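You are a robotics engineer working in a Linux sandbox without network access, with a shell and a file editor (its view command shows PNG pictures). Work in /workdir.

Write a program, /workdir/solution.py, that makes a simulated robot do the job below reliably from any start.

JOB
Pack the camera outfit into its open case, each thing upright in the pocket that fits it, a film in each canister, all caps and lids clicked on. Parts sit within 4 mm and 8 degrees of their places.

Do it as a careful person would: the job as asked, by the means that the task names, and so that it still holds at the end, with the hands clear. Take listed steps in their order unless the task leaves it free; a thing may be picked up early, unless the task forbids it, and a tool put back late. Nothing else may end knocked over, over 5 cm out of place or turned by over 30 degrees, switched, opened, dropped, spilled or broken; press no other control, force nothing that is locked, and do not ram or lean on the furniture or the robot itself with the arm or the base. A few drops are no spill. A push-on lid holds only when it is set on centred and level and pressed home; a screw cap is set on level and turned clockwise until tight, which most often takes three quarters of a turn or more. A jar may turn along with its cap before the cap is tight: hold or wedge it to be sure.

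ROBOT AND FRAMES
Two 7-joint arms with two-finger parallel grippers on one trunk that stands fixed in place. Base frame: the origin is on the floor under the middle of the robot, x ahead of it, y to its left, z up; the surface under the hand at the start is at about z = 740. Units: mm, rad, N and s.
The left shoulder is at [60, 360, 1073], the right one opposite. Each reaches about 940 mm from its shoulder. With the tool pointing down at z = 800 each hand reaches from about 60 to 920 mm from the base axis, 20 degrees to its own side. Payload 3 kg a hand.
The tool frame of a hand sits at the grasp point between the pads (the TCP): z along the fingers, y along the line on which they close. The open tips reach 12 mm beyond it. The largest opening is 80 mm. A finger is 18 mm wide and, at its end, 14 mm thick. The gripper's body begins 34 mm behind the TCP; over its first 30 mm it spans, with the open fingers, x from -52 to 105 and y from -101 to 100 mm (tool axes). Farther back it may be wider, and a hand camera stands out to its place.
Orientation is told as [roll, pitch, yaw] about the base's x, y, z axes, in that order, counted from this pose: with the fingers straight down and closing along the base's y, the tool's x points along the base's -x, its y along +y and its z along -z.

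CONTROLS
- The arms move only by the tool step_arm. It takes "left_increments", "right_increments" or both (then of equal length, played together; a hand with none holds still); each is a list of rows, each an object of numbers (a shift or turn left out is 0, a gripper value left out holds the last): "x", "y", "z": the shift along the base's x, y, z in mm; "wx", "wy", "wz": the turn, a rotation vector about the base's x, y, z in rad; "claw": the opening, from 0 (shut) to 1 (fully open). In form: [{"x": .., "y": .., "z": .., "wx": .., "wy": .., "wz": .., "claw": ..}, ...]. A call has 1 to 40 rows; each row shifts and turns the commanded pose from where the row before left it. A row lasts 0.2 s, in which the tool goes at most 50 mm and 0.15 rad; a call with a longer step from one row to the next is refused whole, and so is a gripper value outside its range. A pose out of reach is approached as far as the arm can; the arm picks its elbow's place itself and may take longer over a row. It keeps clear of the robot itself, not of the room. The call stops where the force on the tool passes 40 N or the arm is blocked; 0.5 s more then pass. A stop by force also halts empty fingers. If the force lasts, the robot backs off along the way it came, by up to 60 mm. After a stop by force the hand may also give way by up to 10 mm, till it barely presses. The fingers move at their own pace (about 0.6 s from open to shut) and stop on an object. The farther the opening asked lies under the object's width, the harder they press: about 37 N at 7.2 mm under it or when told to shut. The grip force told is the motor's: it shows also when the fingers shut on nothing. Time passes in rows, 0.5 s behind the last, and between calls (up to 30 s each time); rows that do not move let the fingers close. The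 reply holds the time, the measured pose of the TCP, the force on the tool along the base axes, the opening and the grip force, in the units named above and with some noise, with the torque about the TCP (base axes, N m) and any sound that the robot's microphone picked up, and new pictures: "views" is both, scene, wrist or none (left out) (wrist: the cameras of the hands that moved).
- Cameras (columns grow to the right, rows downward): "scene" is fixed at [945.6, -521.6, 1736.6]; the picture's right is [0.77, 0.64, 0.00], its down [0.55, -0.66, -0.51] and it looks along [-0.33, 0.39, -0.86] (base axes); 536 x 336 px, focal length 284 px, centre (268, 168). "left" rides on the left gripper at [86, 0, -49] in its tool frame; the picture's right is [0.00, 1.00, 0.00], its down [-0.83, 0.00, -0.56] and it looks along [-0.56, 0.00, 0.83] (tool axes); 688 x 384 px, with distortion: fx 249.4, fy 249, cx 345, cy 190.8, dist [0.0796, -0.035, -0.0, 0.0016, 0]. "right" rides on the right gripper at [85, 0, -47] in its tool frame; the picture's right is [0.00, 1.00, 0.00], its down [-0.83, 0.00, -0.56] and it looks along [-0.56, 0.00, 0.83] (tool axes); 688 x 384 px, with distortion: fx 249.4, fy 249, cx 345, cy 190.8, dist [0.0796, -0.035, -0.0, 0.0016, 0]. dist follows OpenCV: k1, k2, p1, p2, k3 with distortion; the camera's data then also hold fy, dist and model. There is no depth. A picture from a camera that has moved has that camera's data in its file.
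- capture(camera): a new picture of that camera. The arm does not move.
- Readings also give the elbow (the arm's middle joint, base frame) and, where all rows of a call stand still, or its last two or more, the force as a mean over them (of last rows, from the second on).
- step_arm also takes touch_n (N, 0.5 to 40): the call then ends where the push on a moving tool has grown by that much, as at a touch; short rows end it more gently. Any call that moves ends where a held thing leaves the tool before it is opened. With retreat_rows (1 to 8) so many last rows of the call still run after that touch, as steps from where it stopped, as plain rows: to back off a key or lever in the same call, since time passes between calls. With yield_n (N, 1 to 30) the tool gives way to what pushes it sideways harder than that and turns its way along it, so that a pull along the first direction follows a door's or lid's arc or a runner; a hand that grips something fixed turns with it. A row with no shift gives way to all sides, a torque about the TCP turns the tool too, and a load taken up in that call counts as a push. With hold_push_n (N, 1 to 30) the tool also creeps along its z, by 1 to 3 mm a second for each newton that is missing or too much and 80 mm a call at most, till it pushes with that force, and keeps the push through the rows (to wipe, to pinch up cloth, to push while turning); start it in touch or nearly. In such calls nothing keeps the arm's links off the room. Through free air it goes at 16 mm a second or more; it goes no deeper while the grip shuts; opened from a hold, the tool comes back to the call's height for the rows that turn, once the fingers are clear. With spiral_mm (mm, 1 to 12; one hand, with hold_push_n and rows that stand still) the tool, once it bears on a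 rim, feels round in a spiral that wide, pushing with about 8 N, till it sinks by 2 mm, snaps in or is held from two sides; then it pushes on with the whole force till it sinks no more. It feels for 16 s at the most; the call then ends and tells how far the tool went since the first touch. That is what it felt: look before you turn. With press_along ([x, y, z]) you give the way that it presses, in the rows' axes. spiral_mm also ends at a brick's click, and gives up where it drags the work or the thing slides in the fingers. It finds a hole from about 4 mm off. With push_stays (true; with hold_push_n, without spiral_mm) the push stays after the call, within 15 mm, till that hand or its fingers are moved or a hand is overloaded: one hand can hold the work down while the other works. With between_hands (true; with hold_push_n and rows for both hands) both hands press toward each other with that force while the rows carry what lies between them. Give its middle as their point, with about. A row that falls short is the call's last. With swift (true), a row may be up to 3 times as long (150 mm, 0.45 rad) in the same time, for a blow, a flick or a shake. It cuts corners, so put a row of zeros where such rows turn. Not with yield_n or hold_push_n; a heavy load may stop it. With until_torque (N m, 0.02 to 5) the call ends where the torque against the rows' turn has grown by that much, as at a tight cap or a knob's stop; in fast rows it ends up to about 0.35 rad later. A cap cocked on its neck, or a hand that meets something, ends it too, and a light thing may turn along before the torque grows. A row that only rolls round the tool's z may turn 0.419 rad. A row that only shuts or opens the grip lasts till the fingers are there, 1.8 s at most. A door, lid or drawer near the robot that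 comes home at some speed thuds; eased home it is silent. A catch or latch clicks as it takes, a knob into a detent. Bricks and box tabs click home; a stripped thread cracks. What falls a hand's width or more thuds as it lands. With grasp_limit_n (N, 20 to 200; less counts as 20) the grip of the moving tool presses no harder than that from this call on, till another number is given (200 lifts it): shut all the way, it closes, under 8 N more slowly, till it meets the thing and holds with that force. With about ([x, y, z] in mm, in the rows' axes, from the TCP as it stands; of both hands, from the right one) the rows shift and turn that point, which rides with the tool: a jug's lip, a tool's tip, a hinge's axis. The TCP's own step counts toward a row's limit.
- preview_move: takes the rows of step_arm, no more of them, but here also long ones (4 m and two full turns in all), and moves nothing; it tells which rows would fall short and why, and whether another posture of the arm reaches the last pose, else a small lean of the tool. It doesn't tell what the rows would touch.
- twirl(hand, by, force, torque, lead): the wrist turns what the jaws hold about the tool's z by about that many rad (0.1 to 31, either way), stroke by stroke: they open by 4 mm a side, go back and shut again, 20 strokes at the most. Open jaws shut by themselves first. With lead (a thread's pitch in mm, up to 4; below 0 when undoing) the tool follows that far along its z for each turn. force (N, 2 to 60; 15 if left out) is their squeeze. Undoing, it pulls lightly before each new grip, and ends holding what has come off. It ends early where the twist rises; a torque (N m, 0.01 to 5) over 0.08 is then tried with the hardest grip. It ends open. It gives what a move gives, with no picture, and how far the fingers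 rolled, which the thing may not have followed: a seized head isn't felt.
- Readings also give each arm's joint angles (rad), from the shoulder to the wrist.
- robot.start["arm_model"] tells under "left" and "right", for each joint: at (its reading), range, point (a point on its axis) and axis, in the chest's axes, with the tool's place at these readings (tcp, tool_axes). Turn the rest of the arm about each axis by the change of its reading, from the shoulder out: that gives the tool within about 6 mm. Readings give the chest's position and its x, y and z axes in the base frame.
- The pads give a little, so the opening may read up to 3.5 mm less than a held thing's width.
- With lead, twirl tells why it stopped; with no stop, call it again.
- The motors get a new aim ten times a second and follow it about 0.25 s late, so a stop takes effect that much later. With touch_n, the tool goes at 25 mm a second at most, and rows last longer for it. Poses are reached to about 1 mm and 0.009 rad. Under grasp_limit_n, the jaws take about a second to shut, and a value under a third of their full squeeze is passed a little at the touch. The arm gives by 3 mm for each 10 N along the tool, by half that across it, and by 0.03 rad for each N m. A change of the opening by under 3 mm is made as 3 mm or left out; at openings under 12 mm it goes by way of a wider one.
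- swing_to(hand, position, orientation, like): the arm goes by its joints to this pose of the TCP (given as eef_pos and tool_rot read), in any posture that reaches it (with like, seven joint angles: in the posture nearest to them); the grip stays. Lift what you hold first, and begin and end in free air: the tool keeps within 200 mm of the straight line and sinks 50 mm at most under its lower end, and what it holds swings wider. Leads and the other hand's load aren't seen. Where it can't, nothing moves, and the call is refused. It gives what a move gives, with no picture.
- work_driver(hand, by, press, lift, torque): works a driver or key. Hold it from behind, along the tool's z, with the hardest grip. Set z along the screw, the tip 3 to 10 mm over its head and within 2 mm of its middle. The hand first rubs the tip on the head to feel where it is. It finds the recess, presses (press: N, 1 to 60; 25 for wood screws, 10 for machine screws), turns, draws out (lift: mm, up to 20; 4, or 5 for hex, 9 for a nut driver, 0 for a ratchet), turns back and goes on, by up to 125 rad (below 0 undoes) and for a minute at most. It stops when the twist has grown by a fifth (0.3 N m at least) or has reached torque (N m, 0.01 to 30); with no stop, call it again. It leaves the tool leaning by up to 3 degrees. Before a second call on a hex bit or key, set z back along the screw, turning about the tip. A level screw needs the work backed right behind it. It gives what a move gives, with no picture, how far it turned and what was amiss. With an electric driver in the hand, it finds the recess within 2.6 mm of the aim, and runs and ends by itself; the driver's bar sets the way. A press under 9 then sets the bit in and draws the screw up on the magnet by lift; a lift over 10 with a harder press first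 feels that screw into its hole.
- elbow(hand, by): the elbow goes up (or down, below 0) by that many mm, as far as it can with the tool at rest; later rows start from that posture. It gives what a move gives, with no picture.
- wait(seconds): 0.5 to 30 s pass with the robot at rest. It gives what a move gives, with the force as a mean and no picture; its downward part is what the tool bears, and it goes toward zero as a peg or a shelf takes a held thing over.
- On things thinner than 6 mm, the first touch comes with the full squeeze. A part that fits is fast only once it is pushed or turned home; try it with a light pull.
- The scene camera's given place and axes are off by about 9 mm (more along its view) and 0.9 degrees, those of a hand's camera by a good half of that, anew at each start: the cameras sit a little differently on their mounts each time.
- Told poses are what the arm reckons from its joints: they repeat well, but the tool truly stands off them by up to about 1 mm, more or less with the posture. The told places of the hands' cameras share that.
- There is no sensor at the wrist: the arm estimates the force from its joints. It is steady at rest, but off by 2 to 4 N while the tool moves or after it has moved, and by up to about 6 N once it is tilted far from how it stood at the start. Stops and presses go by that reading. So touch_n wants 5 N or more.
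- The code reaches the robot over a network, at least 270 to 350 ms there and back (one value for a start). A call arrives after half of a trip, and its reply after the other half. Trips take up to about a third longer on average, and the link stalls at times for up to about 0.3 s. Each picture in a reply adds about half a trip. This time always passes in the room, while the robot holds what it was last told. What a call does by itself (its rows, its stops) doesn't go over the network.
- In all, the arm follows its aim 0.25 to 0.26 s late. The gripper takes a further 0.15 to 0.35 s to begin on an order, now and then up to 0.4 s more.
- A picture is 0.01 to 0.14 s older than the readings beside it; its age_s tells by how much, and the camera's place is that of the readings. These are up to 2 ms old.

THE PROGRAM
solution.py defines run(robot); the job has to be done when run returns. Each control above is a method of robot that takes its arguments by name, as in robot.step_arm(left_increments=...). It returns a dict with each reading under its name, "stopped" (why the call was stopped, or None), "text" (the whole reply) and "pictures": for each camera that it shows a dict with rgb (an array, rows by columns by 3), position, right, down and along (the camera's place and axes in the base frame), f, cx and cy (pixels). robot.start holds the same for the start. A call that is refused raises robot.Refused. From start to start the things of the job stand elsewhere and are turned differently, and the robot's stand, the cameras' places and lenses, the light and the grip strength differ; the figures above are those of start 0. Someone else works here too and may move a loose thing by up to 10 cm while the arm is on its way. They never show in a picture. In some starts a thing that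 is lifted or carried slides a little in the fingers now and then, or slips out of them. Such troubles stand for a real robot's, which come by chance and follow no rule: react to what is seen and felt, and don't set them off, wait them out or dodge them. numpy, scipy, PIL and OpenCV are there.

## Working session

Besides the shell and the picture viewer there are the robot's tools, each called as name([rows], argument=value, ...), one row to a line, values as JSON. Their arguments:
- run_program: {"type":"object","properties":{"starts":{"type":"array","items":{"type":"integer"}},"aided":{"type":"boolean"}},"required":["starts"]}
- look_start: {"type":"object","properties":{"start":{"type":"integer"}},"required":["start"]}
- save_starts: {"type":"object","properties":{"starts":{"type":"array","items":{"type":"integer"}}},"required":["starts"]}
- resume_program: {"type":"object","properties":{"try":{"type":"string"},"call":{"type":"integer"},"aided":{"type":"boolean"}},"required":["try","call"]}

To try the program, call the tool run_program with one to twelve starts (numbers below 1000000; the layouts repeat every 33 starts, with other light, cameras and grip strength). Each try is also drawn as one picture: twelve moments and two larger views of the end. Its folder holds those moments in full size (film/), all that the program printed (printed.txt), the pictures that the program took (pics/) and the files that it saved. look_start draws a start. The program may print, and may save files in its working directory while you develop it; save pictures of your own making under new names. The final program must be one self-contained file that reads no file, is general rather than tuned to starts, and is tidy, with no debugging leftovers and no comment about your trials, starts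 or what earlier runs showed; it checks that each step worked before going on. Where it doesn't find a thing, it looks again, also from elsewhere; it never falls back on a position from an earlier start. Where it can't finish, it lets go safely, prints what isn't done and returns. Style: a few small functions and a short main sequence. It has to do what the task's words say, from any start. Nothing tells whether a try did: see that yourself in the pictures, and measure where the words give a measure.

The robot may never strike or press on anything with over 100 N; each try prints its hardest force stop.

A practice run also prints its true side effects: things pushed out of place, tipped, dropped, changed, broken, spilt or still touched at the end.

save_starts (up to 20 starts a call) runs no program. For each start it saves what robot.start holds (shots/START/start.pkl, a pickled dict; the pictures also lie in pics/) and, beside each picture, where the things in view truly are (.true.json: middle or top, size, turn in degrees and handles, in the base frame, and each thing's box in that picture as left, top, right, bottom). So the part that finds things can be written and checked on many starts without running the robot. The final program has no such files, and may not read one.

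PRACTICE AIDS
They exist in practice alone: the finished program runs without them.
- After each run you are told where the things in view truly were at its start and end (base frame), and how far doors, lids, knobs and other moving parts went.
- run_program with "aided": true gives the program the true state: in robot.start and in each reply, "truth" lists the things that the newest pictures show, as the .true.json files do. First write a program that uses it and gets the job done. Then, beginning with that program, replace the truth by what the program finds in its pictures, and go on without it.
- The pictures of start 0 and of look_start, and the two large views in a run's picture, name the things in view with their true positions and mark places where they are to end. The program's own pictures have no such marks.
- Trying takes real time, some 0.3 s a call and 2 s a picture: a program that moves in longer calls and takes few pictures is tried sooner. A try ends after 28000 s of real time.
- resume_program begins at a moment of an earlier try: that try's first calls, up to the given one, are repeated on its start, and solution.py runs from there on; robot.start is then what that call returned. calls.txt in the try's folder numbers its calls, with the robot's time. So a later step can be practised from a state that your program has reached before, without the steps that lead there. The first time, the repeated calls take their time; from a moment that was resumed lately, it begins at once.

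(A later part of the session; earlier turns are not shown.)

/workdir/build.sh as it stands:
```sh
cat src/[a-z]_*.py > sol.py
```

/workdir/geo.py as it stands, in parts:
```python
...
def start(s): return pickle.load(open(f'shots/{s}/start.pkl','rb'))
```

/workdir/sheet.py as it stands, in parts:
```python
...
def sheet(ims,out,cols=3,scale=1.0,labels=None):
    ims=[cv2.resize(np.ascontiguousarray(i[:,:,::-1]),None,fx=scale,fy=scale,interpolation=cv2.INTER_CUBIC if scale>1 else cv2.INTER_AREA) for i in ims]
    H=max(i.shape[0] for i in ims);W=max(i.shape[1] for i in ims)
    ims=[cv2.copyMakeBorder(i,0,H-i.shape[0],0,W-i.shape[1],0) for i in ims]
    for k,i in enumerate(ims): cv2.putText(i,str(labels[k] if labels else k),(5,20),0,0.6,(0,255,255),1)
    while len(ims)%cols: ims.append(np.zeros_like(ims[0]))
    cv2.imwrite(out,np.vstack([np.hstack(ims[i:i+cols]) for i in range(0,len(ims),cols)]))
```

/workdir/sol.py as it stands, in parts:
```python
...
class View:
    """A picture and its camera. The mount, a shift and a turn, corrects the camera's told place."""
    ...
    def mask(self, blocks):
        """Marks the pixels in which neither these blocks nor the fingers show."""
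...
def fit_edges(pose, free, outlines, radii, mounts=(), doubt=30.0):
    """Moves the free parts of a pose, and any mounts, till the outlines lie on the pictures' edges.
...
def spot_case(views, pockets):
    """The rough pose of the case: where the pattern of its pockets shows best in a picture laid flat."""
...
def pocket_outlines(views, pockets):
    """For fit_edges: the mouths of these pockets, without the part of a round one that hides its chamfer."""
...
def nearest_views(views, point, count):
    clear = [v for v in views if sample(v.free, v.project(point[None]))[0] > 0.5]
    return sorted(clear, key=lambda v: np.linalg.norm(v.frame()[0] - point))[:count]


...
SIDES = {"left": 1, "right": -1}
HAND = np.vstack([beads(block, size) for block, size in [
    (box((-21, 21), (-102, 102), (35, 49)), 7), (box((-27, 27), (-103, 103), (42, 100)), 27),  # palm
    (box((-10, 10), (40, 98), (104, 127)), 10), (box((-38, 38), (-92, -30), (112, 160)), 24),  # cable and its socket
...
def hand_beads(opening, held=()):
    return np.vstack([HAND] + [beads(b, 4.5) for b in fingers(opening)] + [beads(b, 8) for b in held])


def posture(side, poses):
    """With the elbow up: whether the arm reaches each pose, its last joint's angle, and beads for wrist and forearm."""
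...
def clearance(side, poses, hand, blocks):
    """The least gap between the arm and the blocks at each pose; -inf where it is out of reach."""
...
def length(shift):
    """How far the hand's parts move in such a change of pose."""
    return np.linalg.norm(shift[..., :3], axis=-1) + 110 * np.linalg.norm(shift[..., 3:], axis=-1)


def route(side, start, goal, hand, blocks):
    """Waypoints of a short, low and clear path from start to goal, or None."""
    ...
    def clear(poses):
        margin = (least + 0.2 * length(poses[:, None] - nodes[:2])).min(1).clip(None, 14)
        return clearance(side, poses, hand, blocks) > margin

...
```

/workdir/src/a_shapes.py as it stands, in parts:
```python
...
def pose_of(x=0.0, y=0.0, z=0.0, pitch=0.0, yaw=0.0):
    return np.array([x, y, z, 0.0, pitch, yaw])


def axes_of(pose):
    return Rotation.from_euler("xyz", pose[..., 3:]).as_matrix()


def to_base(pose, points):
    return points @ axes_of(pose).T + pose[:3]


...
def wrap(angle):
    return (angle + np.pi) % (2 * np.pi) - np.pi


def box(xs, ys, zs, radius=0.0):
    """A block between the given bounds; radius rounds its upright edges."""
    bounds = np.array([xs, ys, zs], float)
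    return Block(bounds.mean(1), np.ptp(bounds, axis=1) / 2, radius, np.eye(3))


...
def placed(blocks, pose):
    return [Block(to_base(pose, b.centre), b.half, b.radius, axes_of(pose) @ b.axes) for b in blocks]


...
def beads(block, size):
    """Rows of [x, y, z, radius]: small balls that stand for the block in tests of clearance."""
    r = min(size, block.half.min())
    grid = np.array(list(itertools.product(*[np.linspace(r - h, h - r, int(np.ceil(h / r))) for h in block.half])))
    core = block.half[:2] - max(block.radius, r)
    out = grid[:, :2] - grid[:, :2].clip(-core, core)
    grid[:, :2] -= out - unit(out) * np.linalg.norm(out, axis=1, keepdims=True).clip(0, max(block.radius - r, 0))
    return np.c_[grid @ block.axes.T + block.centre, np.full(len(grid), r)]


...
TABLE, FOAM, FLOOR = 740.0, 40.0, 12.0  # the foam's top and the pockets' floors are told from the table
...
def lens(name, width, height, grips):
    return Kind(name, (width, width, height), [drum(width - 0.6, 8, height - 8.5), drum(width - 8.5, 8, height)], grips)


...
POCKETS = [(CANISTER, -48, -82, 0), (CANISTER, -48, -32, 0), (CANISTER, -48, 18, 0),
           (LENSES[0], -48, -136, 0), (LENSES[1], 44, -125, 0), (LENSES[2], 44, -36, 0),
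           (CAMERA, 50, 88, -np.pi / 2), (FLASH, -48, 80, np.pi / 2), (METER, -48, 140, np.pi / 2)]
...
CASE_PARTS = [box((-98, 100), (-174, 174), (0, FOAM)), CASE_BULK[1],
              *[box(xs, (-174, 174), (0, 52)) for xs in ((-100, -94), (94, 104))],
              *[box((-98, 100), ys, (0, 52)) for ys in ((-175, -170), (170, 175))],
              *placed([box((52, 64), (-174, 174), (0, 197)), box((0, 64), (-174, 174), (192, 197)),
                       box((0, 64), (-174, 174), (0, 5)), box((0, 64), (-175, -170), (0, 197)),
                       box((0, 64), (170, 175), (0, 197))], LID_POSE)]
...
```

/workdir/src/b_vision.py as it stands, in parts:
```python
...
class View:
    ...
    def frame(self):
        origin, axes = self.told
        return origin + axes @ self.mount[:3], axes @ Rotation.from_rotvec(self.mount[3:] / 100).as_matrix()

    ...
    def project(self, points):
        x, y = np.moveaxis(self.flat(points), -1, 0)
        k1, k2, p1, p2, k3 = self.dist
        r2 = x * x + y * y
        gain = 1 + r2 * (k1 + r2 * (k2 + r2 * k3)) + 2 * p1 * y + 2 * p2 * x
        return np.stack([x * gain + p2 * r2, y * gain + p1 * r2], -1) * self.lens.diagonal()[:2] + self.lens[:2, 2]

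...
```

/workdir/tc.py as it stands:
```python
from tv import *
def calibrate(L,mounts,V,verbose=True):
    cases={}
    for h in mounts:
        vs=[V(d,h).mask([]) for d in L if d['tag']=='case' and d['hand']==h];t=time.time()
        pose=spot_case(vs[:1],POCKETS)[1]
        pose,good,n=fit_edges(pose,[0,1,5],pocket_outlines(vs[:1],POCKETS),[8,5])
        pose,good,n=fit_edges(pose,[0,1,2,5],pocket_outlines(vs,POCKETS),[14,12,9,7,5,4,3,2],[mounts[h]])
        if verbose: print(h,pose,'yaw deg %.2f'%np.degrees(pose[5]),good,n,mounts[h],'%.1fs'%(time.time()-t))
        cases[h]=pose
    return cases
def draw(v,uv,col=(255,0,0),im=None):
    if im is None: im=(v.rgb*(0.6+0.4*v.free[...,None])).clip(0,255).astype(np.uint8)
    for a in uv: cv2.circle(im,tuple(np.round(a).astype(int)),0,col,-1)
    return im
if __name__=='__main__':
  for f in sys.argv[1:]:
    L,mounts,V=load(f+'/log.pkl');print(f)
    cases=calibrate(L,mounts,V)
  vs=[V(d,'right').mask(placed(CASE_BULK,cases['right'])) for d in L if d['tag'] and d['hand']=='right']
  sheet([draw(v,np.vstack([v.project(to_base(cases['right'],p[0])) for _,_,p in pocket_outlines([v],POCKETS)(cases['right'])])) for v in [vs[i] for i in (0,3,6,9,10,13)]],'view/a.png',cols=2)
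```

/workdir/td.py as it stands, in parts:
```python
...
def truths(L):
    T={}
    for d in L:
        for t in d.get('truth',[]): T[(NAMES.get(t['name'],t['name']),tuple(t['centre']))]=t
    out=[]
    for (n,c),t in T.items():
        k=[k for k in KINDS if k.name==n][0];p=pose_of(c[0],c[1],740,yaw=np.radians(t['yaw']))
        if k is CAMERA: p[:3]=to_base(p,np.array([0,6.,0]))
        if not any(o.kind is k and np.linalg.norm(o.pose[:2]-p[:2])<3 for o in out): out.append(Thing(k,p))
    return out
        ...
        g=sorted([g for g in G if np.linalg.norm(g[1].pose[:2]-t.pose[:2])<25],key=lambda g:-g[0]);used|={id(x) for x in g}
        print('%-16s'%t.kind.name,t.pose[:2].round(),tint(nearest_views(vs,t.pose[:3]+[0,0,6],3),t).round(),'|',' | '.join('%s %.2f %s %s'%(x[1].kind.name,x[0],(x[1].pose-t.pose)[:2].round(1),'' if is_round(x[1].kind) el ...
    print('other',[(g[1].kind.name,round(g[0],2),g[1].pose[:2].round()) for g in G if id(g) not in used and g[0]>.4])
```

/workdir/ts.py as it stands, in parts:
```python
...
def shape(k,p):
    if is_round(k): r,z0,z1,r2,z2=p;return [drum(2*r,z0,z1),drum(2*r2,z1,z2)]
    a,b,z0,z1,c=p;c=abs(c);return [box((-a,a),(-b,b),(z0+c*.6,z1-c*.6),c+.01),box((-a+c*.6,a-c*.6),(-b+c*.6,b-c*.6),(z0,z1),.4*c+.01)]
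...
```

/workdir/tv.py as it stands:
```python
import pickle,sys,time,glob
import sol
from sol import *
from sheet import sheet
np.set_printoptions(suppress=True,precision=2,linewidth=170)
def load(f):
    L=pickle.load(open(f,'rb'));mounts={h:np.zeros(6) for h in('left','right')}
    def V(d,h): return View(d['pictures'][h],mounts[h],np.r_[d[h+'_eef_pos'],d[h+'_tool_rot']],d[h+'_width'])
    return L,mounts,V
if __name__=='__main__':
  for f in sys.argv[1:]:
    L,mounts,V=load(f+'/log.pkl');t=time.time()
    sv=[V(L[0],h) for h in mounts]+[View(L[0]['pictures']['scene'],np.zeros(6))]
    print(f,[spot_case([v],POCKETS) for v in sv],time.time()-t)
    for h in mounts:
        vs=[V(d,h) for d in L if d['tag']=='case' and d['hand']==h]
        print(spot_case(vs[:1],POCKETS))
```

View /workdir/view/a.png

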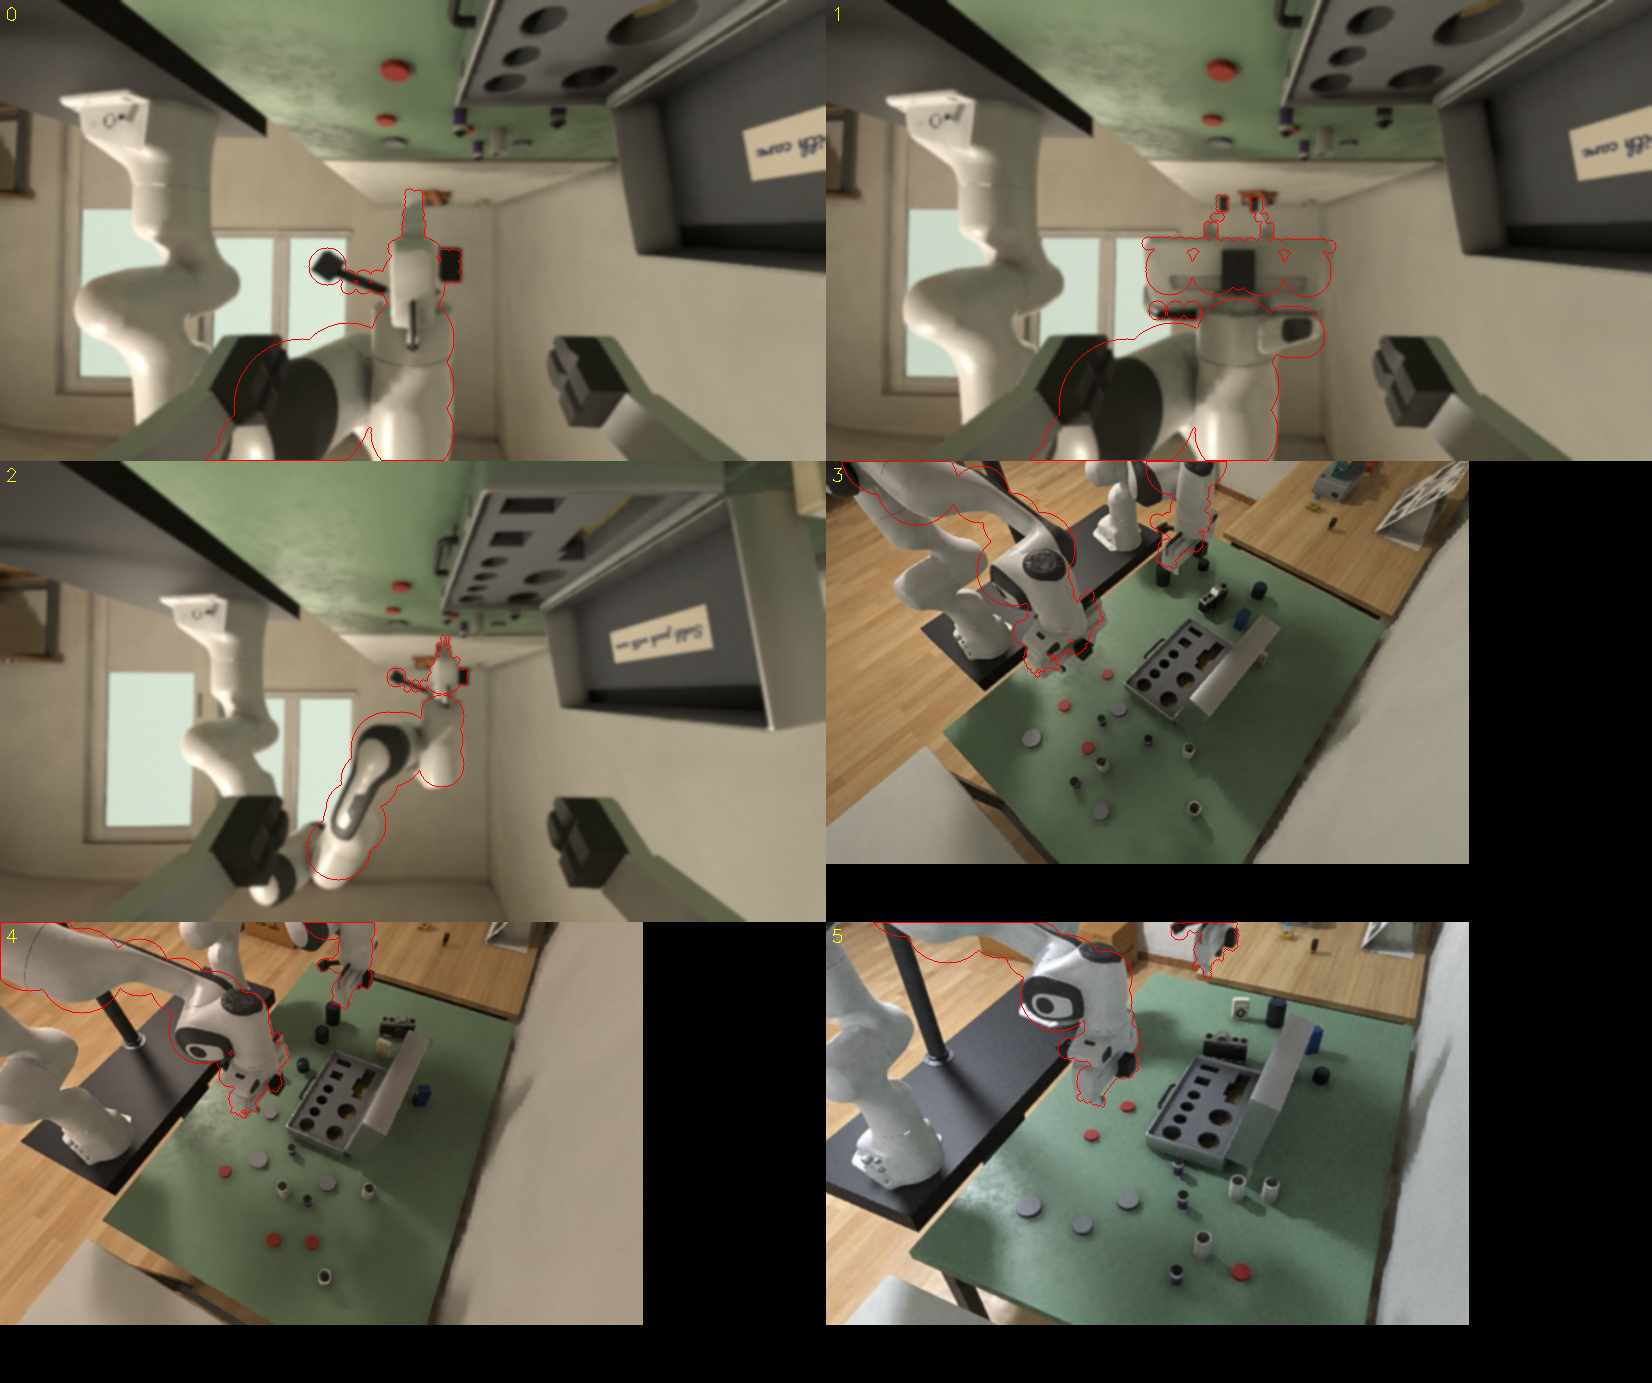

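```bash
cd /workdir && python - <<'E'
s=open('src/a_shapes.py').read()
s=s.replace("int(np.ceil(h / r))","int(np.ceil((h - r) / (0.8 * r))) + 1")
open('src/a_shapes.py','w').write(s)
s=open('src/d_plan.py').read()
s=s.replace("(box((-27, 27), (-103, 103), (42, 100)), 27)","(box((-28, 28), (-103, 103), (44, 102)), 18)")
open('src/d_plan.py','w').write(s)
s=open('td.py').read()
s=s.replace("tint(nearest_views(vs,t.pose[:3]+[0,0,6],3),t).round(),","")
open('td.py','w').write(s)
E
cat > src/e_arm.py <<'E'
# ---------------------------------------------------------------- the arms


class Setback(Exception):
    """A step that did not work; the job goes on from a fresh look."""


class Arm:
    def __init__(self, robot, side):
        self.robot, self.side, self.mount = robot, side, np.zeros(6)
        self.opening, self.held = 80.0, ()
        self.aim, self.moves = pose_of(yaw=0.0), 0
        self.note(robot.start)

    def note(self, reply, disturbed=False):
        """Takes in a reply. The commanded pose is reckoned as a mean of the readings since it was last disturbed."""
        self.reply, self.width = reply, reply[f"{self.side}_width"]
        self.pose = np.r_[reply[f"{self.side}_eef_pos"], reply[f"{self.side}_tool_rot"]]
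        self.pose[5] = self.aim[5] + wrap(self.pose[5] - self.aim[5])
        self.moves = 1 if disturbed or reply["stopped"] or length(self.pose - self.aim) > 5 else self.moves + 1
        self.aim = self.aim + (self.pose - self.aim) / self.moves

    def rows(self, goal, count):
        poses, self.aim = np.linspace(self.aim, goal, count + 1), np.array(goal)
        turns = Rotation.from_matrix(axes_of(poses[1:]) @ axes_of(poses[:-1]).transpose(0, 2, 1)).as_rotvec()
        return [dict(zip(("x", "y", "z", "wx", "wy", "wz"), row)) for row in np.c_[np.diff(poses[:, :3], axis=0), turns].tolist()]

    def step(self, rows, **options):
        self.note(self.robot.step_arm(**{f"{self.side}_increments": rows}, **options), "hold_push_n" in options)

    def move(self, goal, pace=None, **options):
        """Goes straight to the pose, by pace mm a row; tells whether it got there."""
        shift = goal - self.aim
        pace = pace or (20 if self.held else 45)
        count = int(max(np.linalg.norm(shift[:3]) / pace, np.linalg.norm(shift[3:]) / (0.08 if self.held else 0.14))) + 1
        for part in np.linspace(self.aim, goal, (count + 39) // 40 + 1)[1:]:
            self.step(self.rows(part, min(count, 40)), **options)
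            if self.reply["stopped"]:
                return False
        return length(self.pose - goal) < 8

    def travel(self, goal, blocks):
        path = route(self.side, self.aim, goal, hand_beads(max(self.opening, self.width), self.held), blocks)
        if path is None or not all(self.move(pose) for pose in path):
            raise Setback(f"the {self.side} hand did not get to {goal[:3].round()}")

    def jaws(self, opening):
        self.opening = opening
        self.step([{"claw": opening / 80}])

    def look(self):
        return View(self.robot.capture(camera=self.side)["pictures"][self.side], self.mount, self.pose, self.width)

    def tour(self, poses, blocks):
        """Pictures from those of the poses that are in reach and clear."""
        views = []
        for pose in np.array(poses)[clearance(self.side, np.array(poses), hand_beads(self.opening), blocks) > 8]:
            self.travel(pose, blocks)
            views.append(self.look())
        return views

    def park(self, blocks):
        rest = pose_of(340, 520 * SIDES[self.side], TABLE + 320)
        if length(self.pose - rest) > 10:
            self.travel(rest, blocks)


E
cat > src/f_world.py <<'E'
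# ---------------------------------------------------------------- what is where

UNSEEN = box((150, 1200), (-800, 800), (TABLE, TABLE + 100))  # the room that things not yet found may take up
SURVEY = [(470, 150, 0.2, 0), (470, 450, 0.2, 0), (690, 480, 0.3, 0), (690, 230, 0.3, 0), (750, 480, 0.3, -1.6),
          (900, 500, 0.6, -3.0), (900, 220, 0.6, -3.3), (860, 30, 0.6, -3.5), (560, 350, 0.3, -3.1)]  # x, y, pitch, yaw; left hand


def find_case(robot, arms):
    """The rough pose of the case, from the first pictures or else from other places."""
    score, case = spot_case([View(robot.start["pictures"][a.side], a.mount) for a in arms], POCKETS)
    for arm, y in itertools.product(arms, (200, 400)):
        if score < 0.45:
            score, case = spot_case(arm.tour([pose_of(560, y * SIDES[arm.side], TABLE + 330)], [UNSEEN]), POCKETS)
    if score < 0.45:
        raise Setback("the case was not found")
    return case


def calibrate(arm, case):
    """Finds the hand camera's true mount and the case's exact pose from pictures of the pockets."""
    s = SIDES[arm.side]
    stands = [(-20, 0, 220, 0, 0), (-30, 50, 145, 0.45, 0), (-30, -50, 145, 0.45, 0), (-60, 0, 160, -0.3, 0),
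              (-30, 0, 160, 0, s), (-30, 0, 160, 0, -1.1 * s), (-30, 0, 160, 0.3, -2 * s)]
    views = arm.tour([case + pose_of(*stand) for stand in stands], placed(CASE_PARTS, case) + [UNSEEN])
    views = [view.mask([]) for view in views]
    case = spot_case(views[:1], POCKETS)[1]
    case, agree, visible = fit_edges(case, [0, 1, 2, 5], pocket_outlines(views, POCKETS), [14, 12, 9, 7, 5, 4, 3, 2], [arm.mount])
    if agree < 0.6 * visible:
        raise Setback(f"the {arm.side} camera could not be calibrated")
    return case, views


def survey(arm, blocks):
    s = SIDES[arm.side]
    return arm.tour([pose_of(x, y * s, TABLE + 285, pitch, yaw * s) for x, y, pitch, yaw in SURVEY], blocks)


E
cat > dev_head.py <<'E'


# ================================================================ practice wrapper
import pickle, time, traceback
LOG = []
_out = open("trace.txt", "w")


def say(*a):
    print(*a, file=_out, flush=True)


class Spy:
    def __init__(self, robot):
        self.r, self.start, self.Refused, self.last, self.n = robot, robot.start, robot.Refused, robot.start, 0
        LOG.append(dict(robot.start, tag="start", hand="left"))
        self.tag = ""

    def __getattr__(self, name):
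        def call(**k):
            d = getattr(self.r, name)(**k); self.n += 1
            if name == "capture":
                LOG.append({**self.last, **d, "tag": self.tag, "hand": k["camera"], "n": self.n}); say(self.n, "capture", k["camera"], "log", len(LOG) - 1)
            elif "time_s" in d:
                self.last = d
                for h in ("left", "right"):
                    if h + "_increments" in k:
                        rows = k[h + "_increments"]; opt = {a: b for a, b in k.items() if "incre" not in a}
                        extra = [l for l in d["text"].split("\n") if not l.startswith(("time_s", "left", "right", "chest", "stopped"))]
                        say(self.n, d["time_s"], h[0], len(rows), opt or "", "claw" if "claw" in rows[0] else "", d[h + "_eef_pos"], d[h + "_tool_rot"], "F", d[h + "_wrist_force"], "w", d[h + "_width"], "q", np.round(d[h + "_joint angles"], 2).tolist(), d["stopped"] or "", extra or "")
            return d
        return call


def dump():
    for d in LOG:
        for p in d.get("pictures", {}).values():
            p["rgb"] = cv2.imencode(".png", p["rgb"])[1]
    pickle.dump(LOG, open("log.pkl", "wb"))
E
cat > dev_collect.py <<'E'


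def run(robot):
    robot = Spy(robot)
    try:
        arms = [Arm(robot, s) for s in SIDES]
        case = find_case(robot, arms)
        blocks = placed(CASE_PARTS, case) + [UNSEEN]
        arms[1].park(blocks)
        for arm in arms:
            robot.tag = "case"
            case, views = calibrate(arm, case); say(case, arm.mount, len(views))
            robot.tag = "survey"
            survey(arm, blocks)
            arm.park(blocks)
        if SHAPE:
            robot.tag = "hand"
            arms[1].move(pose_of(420, -330, 1050))
            arms[1].move(np.array([420, -250, 1020, 0, -.97, 1.57]))
            for yaw in (0, -1.57):
                arms[0].move(pose_of(430, 120, 930, yaw=yaw)); robot.capture(camera="right")
    except Exception:
        print(traceback.format_exc()[-600:])
    dump()
E
python - <<'E'
s=open('/workdir/tv.py').read()
s=s.replace("    def V(d,h)","""    for d in L:
        for p in d.get('pictures',{}).values():
            if p['rgb'].ndim<3: p['rgb']=cv2.imdecode(p['rgb'],1)
    def V(d,h)""")
open('/workdir/tv.py','w').write(s)
E
sh build.sh; (cat sol.py dev_head.py dev_collect.py; echo "SHAPE=True") > solution.py; python -c "
import sol;print(len(sol.hand_beads(40)))"
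```

```text
244
```

run_program(starts=[32,33], aided=true)

```text
start 32: the program ran to its end; ended at 125 s after 66 calls; force stops 0; side effects: none; picture: runs/011_start32/film.png
truly, at the start (base frame, mm): film camera middle [671.0, 253.0, 783.0], turned -89.0 degrees; light meter middle [463.0, 231.0, 776.0], turned -12.0 degrees; flash unit middle [520.0, 390.0, 781.0], turned 99.0 degrees; short lens middle [779.0, 237.0, 762.0], turned 144.0 degrees; medium lens middle [669.0, 407.0, 770.0], turned -44.0 degrees; long lens middle [931.0, 255.0, 784.0], turned -111.0 degrees; film canister middle [836.0, -244.0, 766.0], turned -106.0 degrees; film roll middle [645.0, -402.0, 763.0], turned -50.0 degrees; film canister middle [468.0, -314.0, 766.0], turned -141.0 degrees; film roll middle [812.0, -348.0, 763.0], turned 163.0 degrees; film canister middle [870.0, -447.0, 766.0], turned -131.0 degrees; film roll middle [744.0, -379.0, 763.0], turned -30.0 degrees; small lens cap middle [680.0, -478.0, 746.0], turned -87.0 degrees; medium lens cap middle [530.0, -240.0, 746.0], turned 176.0 degrees; large lens cap middle [637.0, -320.0, 746.0], turned 41.0 degrees; canister lid middle [729.0, -246.0, 745.0], turned -91.0 degrees
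truly, at the end (base frame, mm): film camera middle [671.0, 253.0, 783.0], turned -89.0 degrees; light meter middle [463.0, 231.0, 776.0], turned -12.0 degrees; flash unit middle [520.0, 390.0, 781.0], turned 99.0 degrees; short lens middle [779.0, 237.0, 762.0], turned 144.0 degrees; medium lens middle [669.0, 407.0, 770.0], turned -44.0 degrees; long lens middle [931.0, 255.0, 784.0], turned -111.0 degrees; film canister middle [836.0, -244.0, 766.0], turned -106.0 degrees; film roll middle [645.0, -402.0, 763.0], turned -50.0 degrees; film canister middle [468.0, -314.0, 766.0], turned -141.0 degrees; film roll middle [812.0, -348.0, 763.0], turned 163.0 degrees; film canister middle [870.0, -447.0, 766.0], turned -131.0 degrees; film roll middle [744.0, -379.0, 763.0], turned -30.0 degrees; small lens cap middle [680.0, -478.0, 746.0], turned -87.0 degrees; medium lens cap middle [530.0, -240.0, 746.0], turned 176.0 degrees; large lens cap middle [637.0, -320.0, 746.0], turned 41.0 degrees; canister lid middle [729.0, -246.0, 745.0], turned -91.0 degrees

start 33: the program ran to its end; ended at 135 s after 73 calls; force stops 0; side effects: none; picture: runs/011_start33/film.png
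truly, at the start (base frame, mm): film camera middle [574.0, 295.0, 783.0], turned 81.0 degrees; light meter middle [832.0, 178.0, 776.0], turned 89.0 degrees; flash unit middle [707.0, 277.0, 781.0], turned 169.0 degrees; short lens middle [428.0, 434.0, 762.0], turned 89.0 degrees; medium lens middle [679.0, 447.0, 770.0], turned -86.0 degrees; long lens middle [352.0, 264.0, 784.0], turned -75.0 degrees; film canister middle [949.0, -346.0, 766.0], turned 102.0 degrees; film roll middle [734.0, -278.0, 763.0], turned -74.0 degrees; film canister middle [843.0, -228.0, 766.0], turned 138.0 degrees; film roll middle [656.0, -502.0, 763.0], turned -86.0 degrees; film canister middle [679.0, -417.0, 766.0], turned -1.0 degrees; film roll middle [583.0, -321.0, 763.0], turned 85.0 degrees; small lens cap middle [760.0, -509.0, 746.0], turned 171.0 degrees; medium lens cap middle [592.0, -256.0, 746.0], turned -144.0 degrees; large lens cap middle [456.0, -496.0, 746.0], turned -157.0 degrees; canister lid middle [448.0, -359.0, 745.0], turned 87.0 degrees
truly, at the end (base frame, mm): film camera middle [574.0, 295.0, 783.0], turned 81.0 degrees; light meter middle [832.0, 178.0, 776.0], turned 89.0 degrees; flash unit middle [707.0, 277.0, 781.0], turned 169.0 degrees; short lens middle [428.0, 434.0, 762.0], turned 89.0 degrees; medium lens middle [679.0, 447.0, 770.0], turned -86.0 degrees; long lens middle [352.0, 264.0, 784.0], turned -75.0 degrees; film canister middle [949.0, -346.0, 766.0], turned 102.0 degrees; film roll middle [734.0, -278.0, 763.0], turned -74.0 degrees; film canister middle [843.0, -228.0, 766.0], turned 138.0 degrees; film roll middle [656.0, -502.0, 763.0], turned -86.0 degrees; film canister middle [679.0, -417.0, 766.0], turned -1.0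 degrees; film roll middle [583.0, -321.0, 763.0], turned 85.0 degrees; small lens cap middle [760.0, -509.0, 746.0], turned 171.0 degrees; medium lens cap middle [592.0, -256.0, 746.0], turned -144.0 degrees; large lens cap middle [456.0, -496.0, 746.0], turned -157.0 degrees; canister lid middle [448.0, -359.0, 745.0], turned 87.0 degrees
```

```bash
cd /workdir && cat > tb.py <<'E'
from tc import *
ims=[]
for f in ('runs/011_start32','runs/011_start33'):
    L,mounts,V=load(f+'/log.pkl');calibrate(L,mounts,V)
    D=[d for d in L if d['tag']=='hand']
    def show(v,d,hs):
        im=cv2.resize(v.rgb.clip(0,255).astype(np.uint8),None,fx=1.2,fy=1.2)
        for h in hs:
            p=np.r_[d[h+'_eef_pos'],d[h+'_tool_rot']];B=hand_beads(d[h+'_width']);B[:,:3]=to_base(p,B[:,:3]);B=np.vstack([B,posture(h,p[None])[2][0]])
            m=np.zeros(im.shape[:2],np.uint8)
            for b in B: cv2.circle(m,tuple((v.project(b[:3])*1.2).round().astype(int)),int(round(1.2*b[3]*v.lens[0,0]/((b[:3]-v.frame()[0])@v.frame()[1][:,2]))),1,-1)
            cv2.drawContours(im,cv2.findContours(m,cv2.RETR_LIST,1)[0],-1,(255,0,0),1)
        return im
    ims+=[show(V(d,'right'),d,['left']) for d in D]
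sheet(ims,'view/a.png',cols=2)
E
python tb.py; grep -v capture runs/011_start32/trace.txt | head -12 | cut -c1-200
```

```text
left [757.11 -15.36 739.97   0.     0.    -0.  ] yaw deg -0.12 1475 1598 [ 0.06 -0.46 -0.62  0.94 -0.84  0.2 ] 1.6s
right [757.04 -15.03 740.64   0.     0.     0.  ] yaw deg 0.03 1464 1563 [ 1.02  2.77  8.23 -1.14  0.46  0.12] 1.7s
left [656.81 -15.36 740.27   0.     0.     0.  ] yaw deg 0.16 2032 2182 [-0.51 -1.28  0.56  0.06  0.    0.43] 2.1s
right [657.15 -14.69 740.8    0.     0.     0.  ] yaw deg 0.09 2068 2189 [-0.38  0.34 -0.41  0.77 -0.2  -0.14] 2.1s
1 2.4 r 6   [340.0, -519.8, 1059.2] [0.003, -0.003, 0.002] F [2.1, 0.1, 0.6] w 80.0 q [-0.25, -0.74, -0.25, 2.75, -0.18, 1.12, -0.36]  
2 5.4 l 7   [726.8, -16.4, 960.8] [0.0, 0.0, 0.0] F [0.6, -0.9, 0.2] w 80.0 q [0.43, 0.84, 0.13, 1.1, -0.1, 1.22, 0.56]  
4 7.4 l 3   [686.1, -17.4, 900.7] [0.0, -0.305, 0.003] F [1.1, 1.1, -0.3] w 80.0 q [0.55, 0.64, 0.01, 1.66, -0.3, 0.59, 0.79]  
6 11.2 l 8   [715.0, -18.9, 900.5] [0.0, 0.0, 0.997] F [0.0, -0.3, 0.5] w 80.0 q [0.56, 0.85, -0.05, 1.22, 0.04, 1.07, 1.5]  
8 15.7 l 15   [714.9, -19.1, 900.0] [0.002, 0.003, -1.105] F [0.3, -0.1, -0.2] w 80.0 q [0.33, 0.88, 0.29, 1.21, -0.26, 1.09, -0.46]  
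10 18.5 l 7   [714.9, -19.2, 900.2] [-0.002, 0.304, -2.002] F [-0.3, 0.4, -0.5] w 80.0 q [0.42, 0.92, 0.29, 1.13, -0.56, 1.23, -1.18]  
[ 7.57112245e+02 -1.53594352e+01  7.39966404e+02  0.00000000e+00
  0.00000000e+00 -2.14283654e-03] [ 0.05881924 -0.46003976 -0.61631421  0.9407331  -0.83694571  0.20294372] 5
12 24.7 l 15   [468.5, 149.5, 1024.4] [-0.002, 0.196, 0.0] F [0.4, 0.6, -0.8] w 80.0 q [0.25, -0.11, 0.19, 2.29, 0.12, 1.14, 0.38]  
14 27.8 l 7   [468.6, 449.4, 1024.5] [-0.002, 0.197, -0.003] F [0.0, -1.6, 0.1] w 80.0 q [-0.04, -0.22, -0.16, 2.41, -0.08, 1.15, -0.15]  
16 30.1 l 5   [689.1, 478.7, 1024.5] [-0.003, 0.306, -0.002] F [0.4, -1.4, 0.3] w 80.0 q [-0.06, 0.53, -0.14, 1.41, 0.02, 1.51, -0.2]  
18 32.7 l 6   [688.8, 229.7, 1024.0] [0.002, 0.304, 0.0] F [0.0, 0.5, -0.7] w 80.0 q [0.2, 0.53, -0.01, 1.4, 0.06, 1.51, 0.17]  
```

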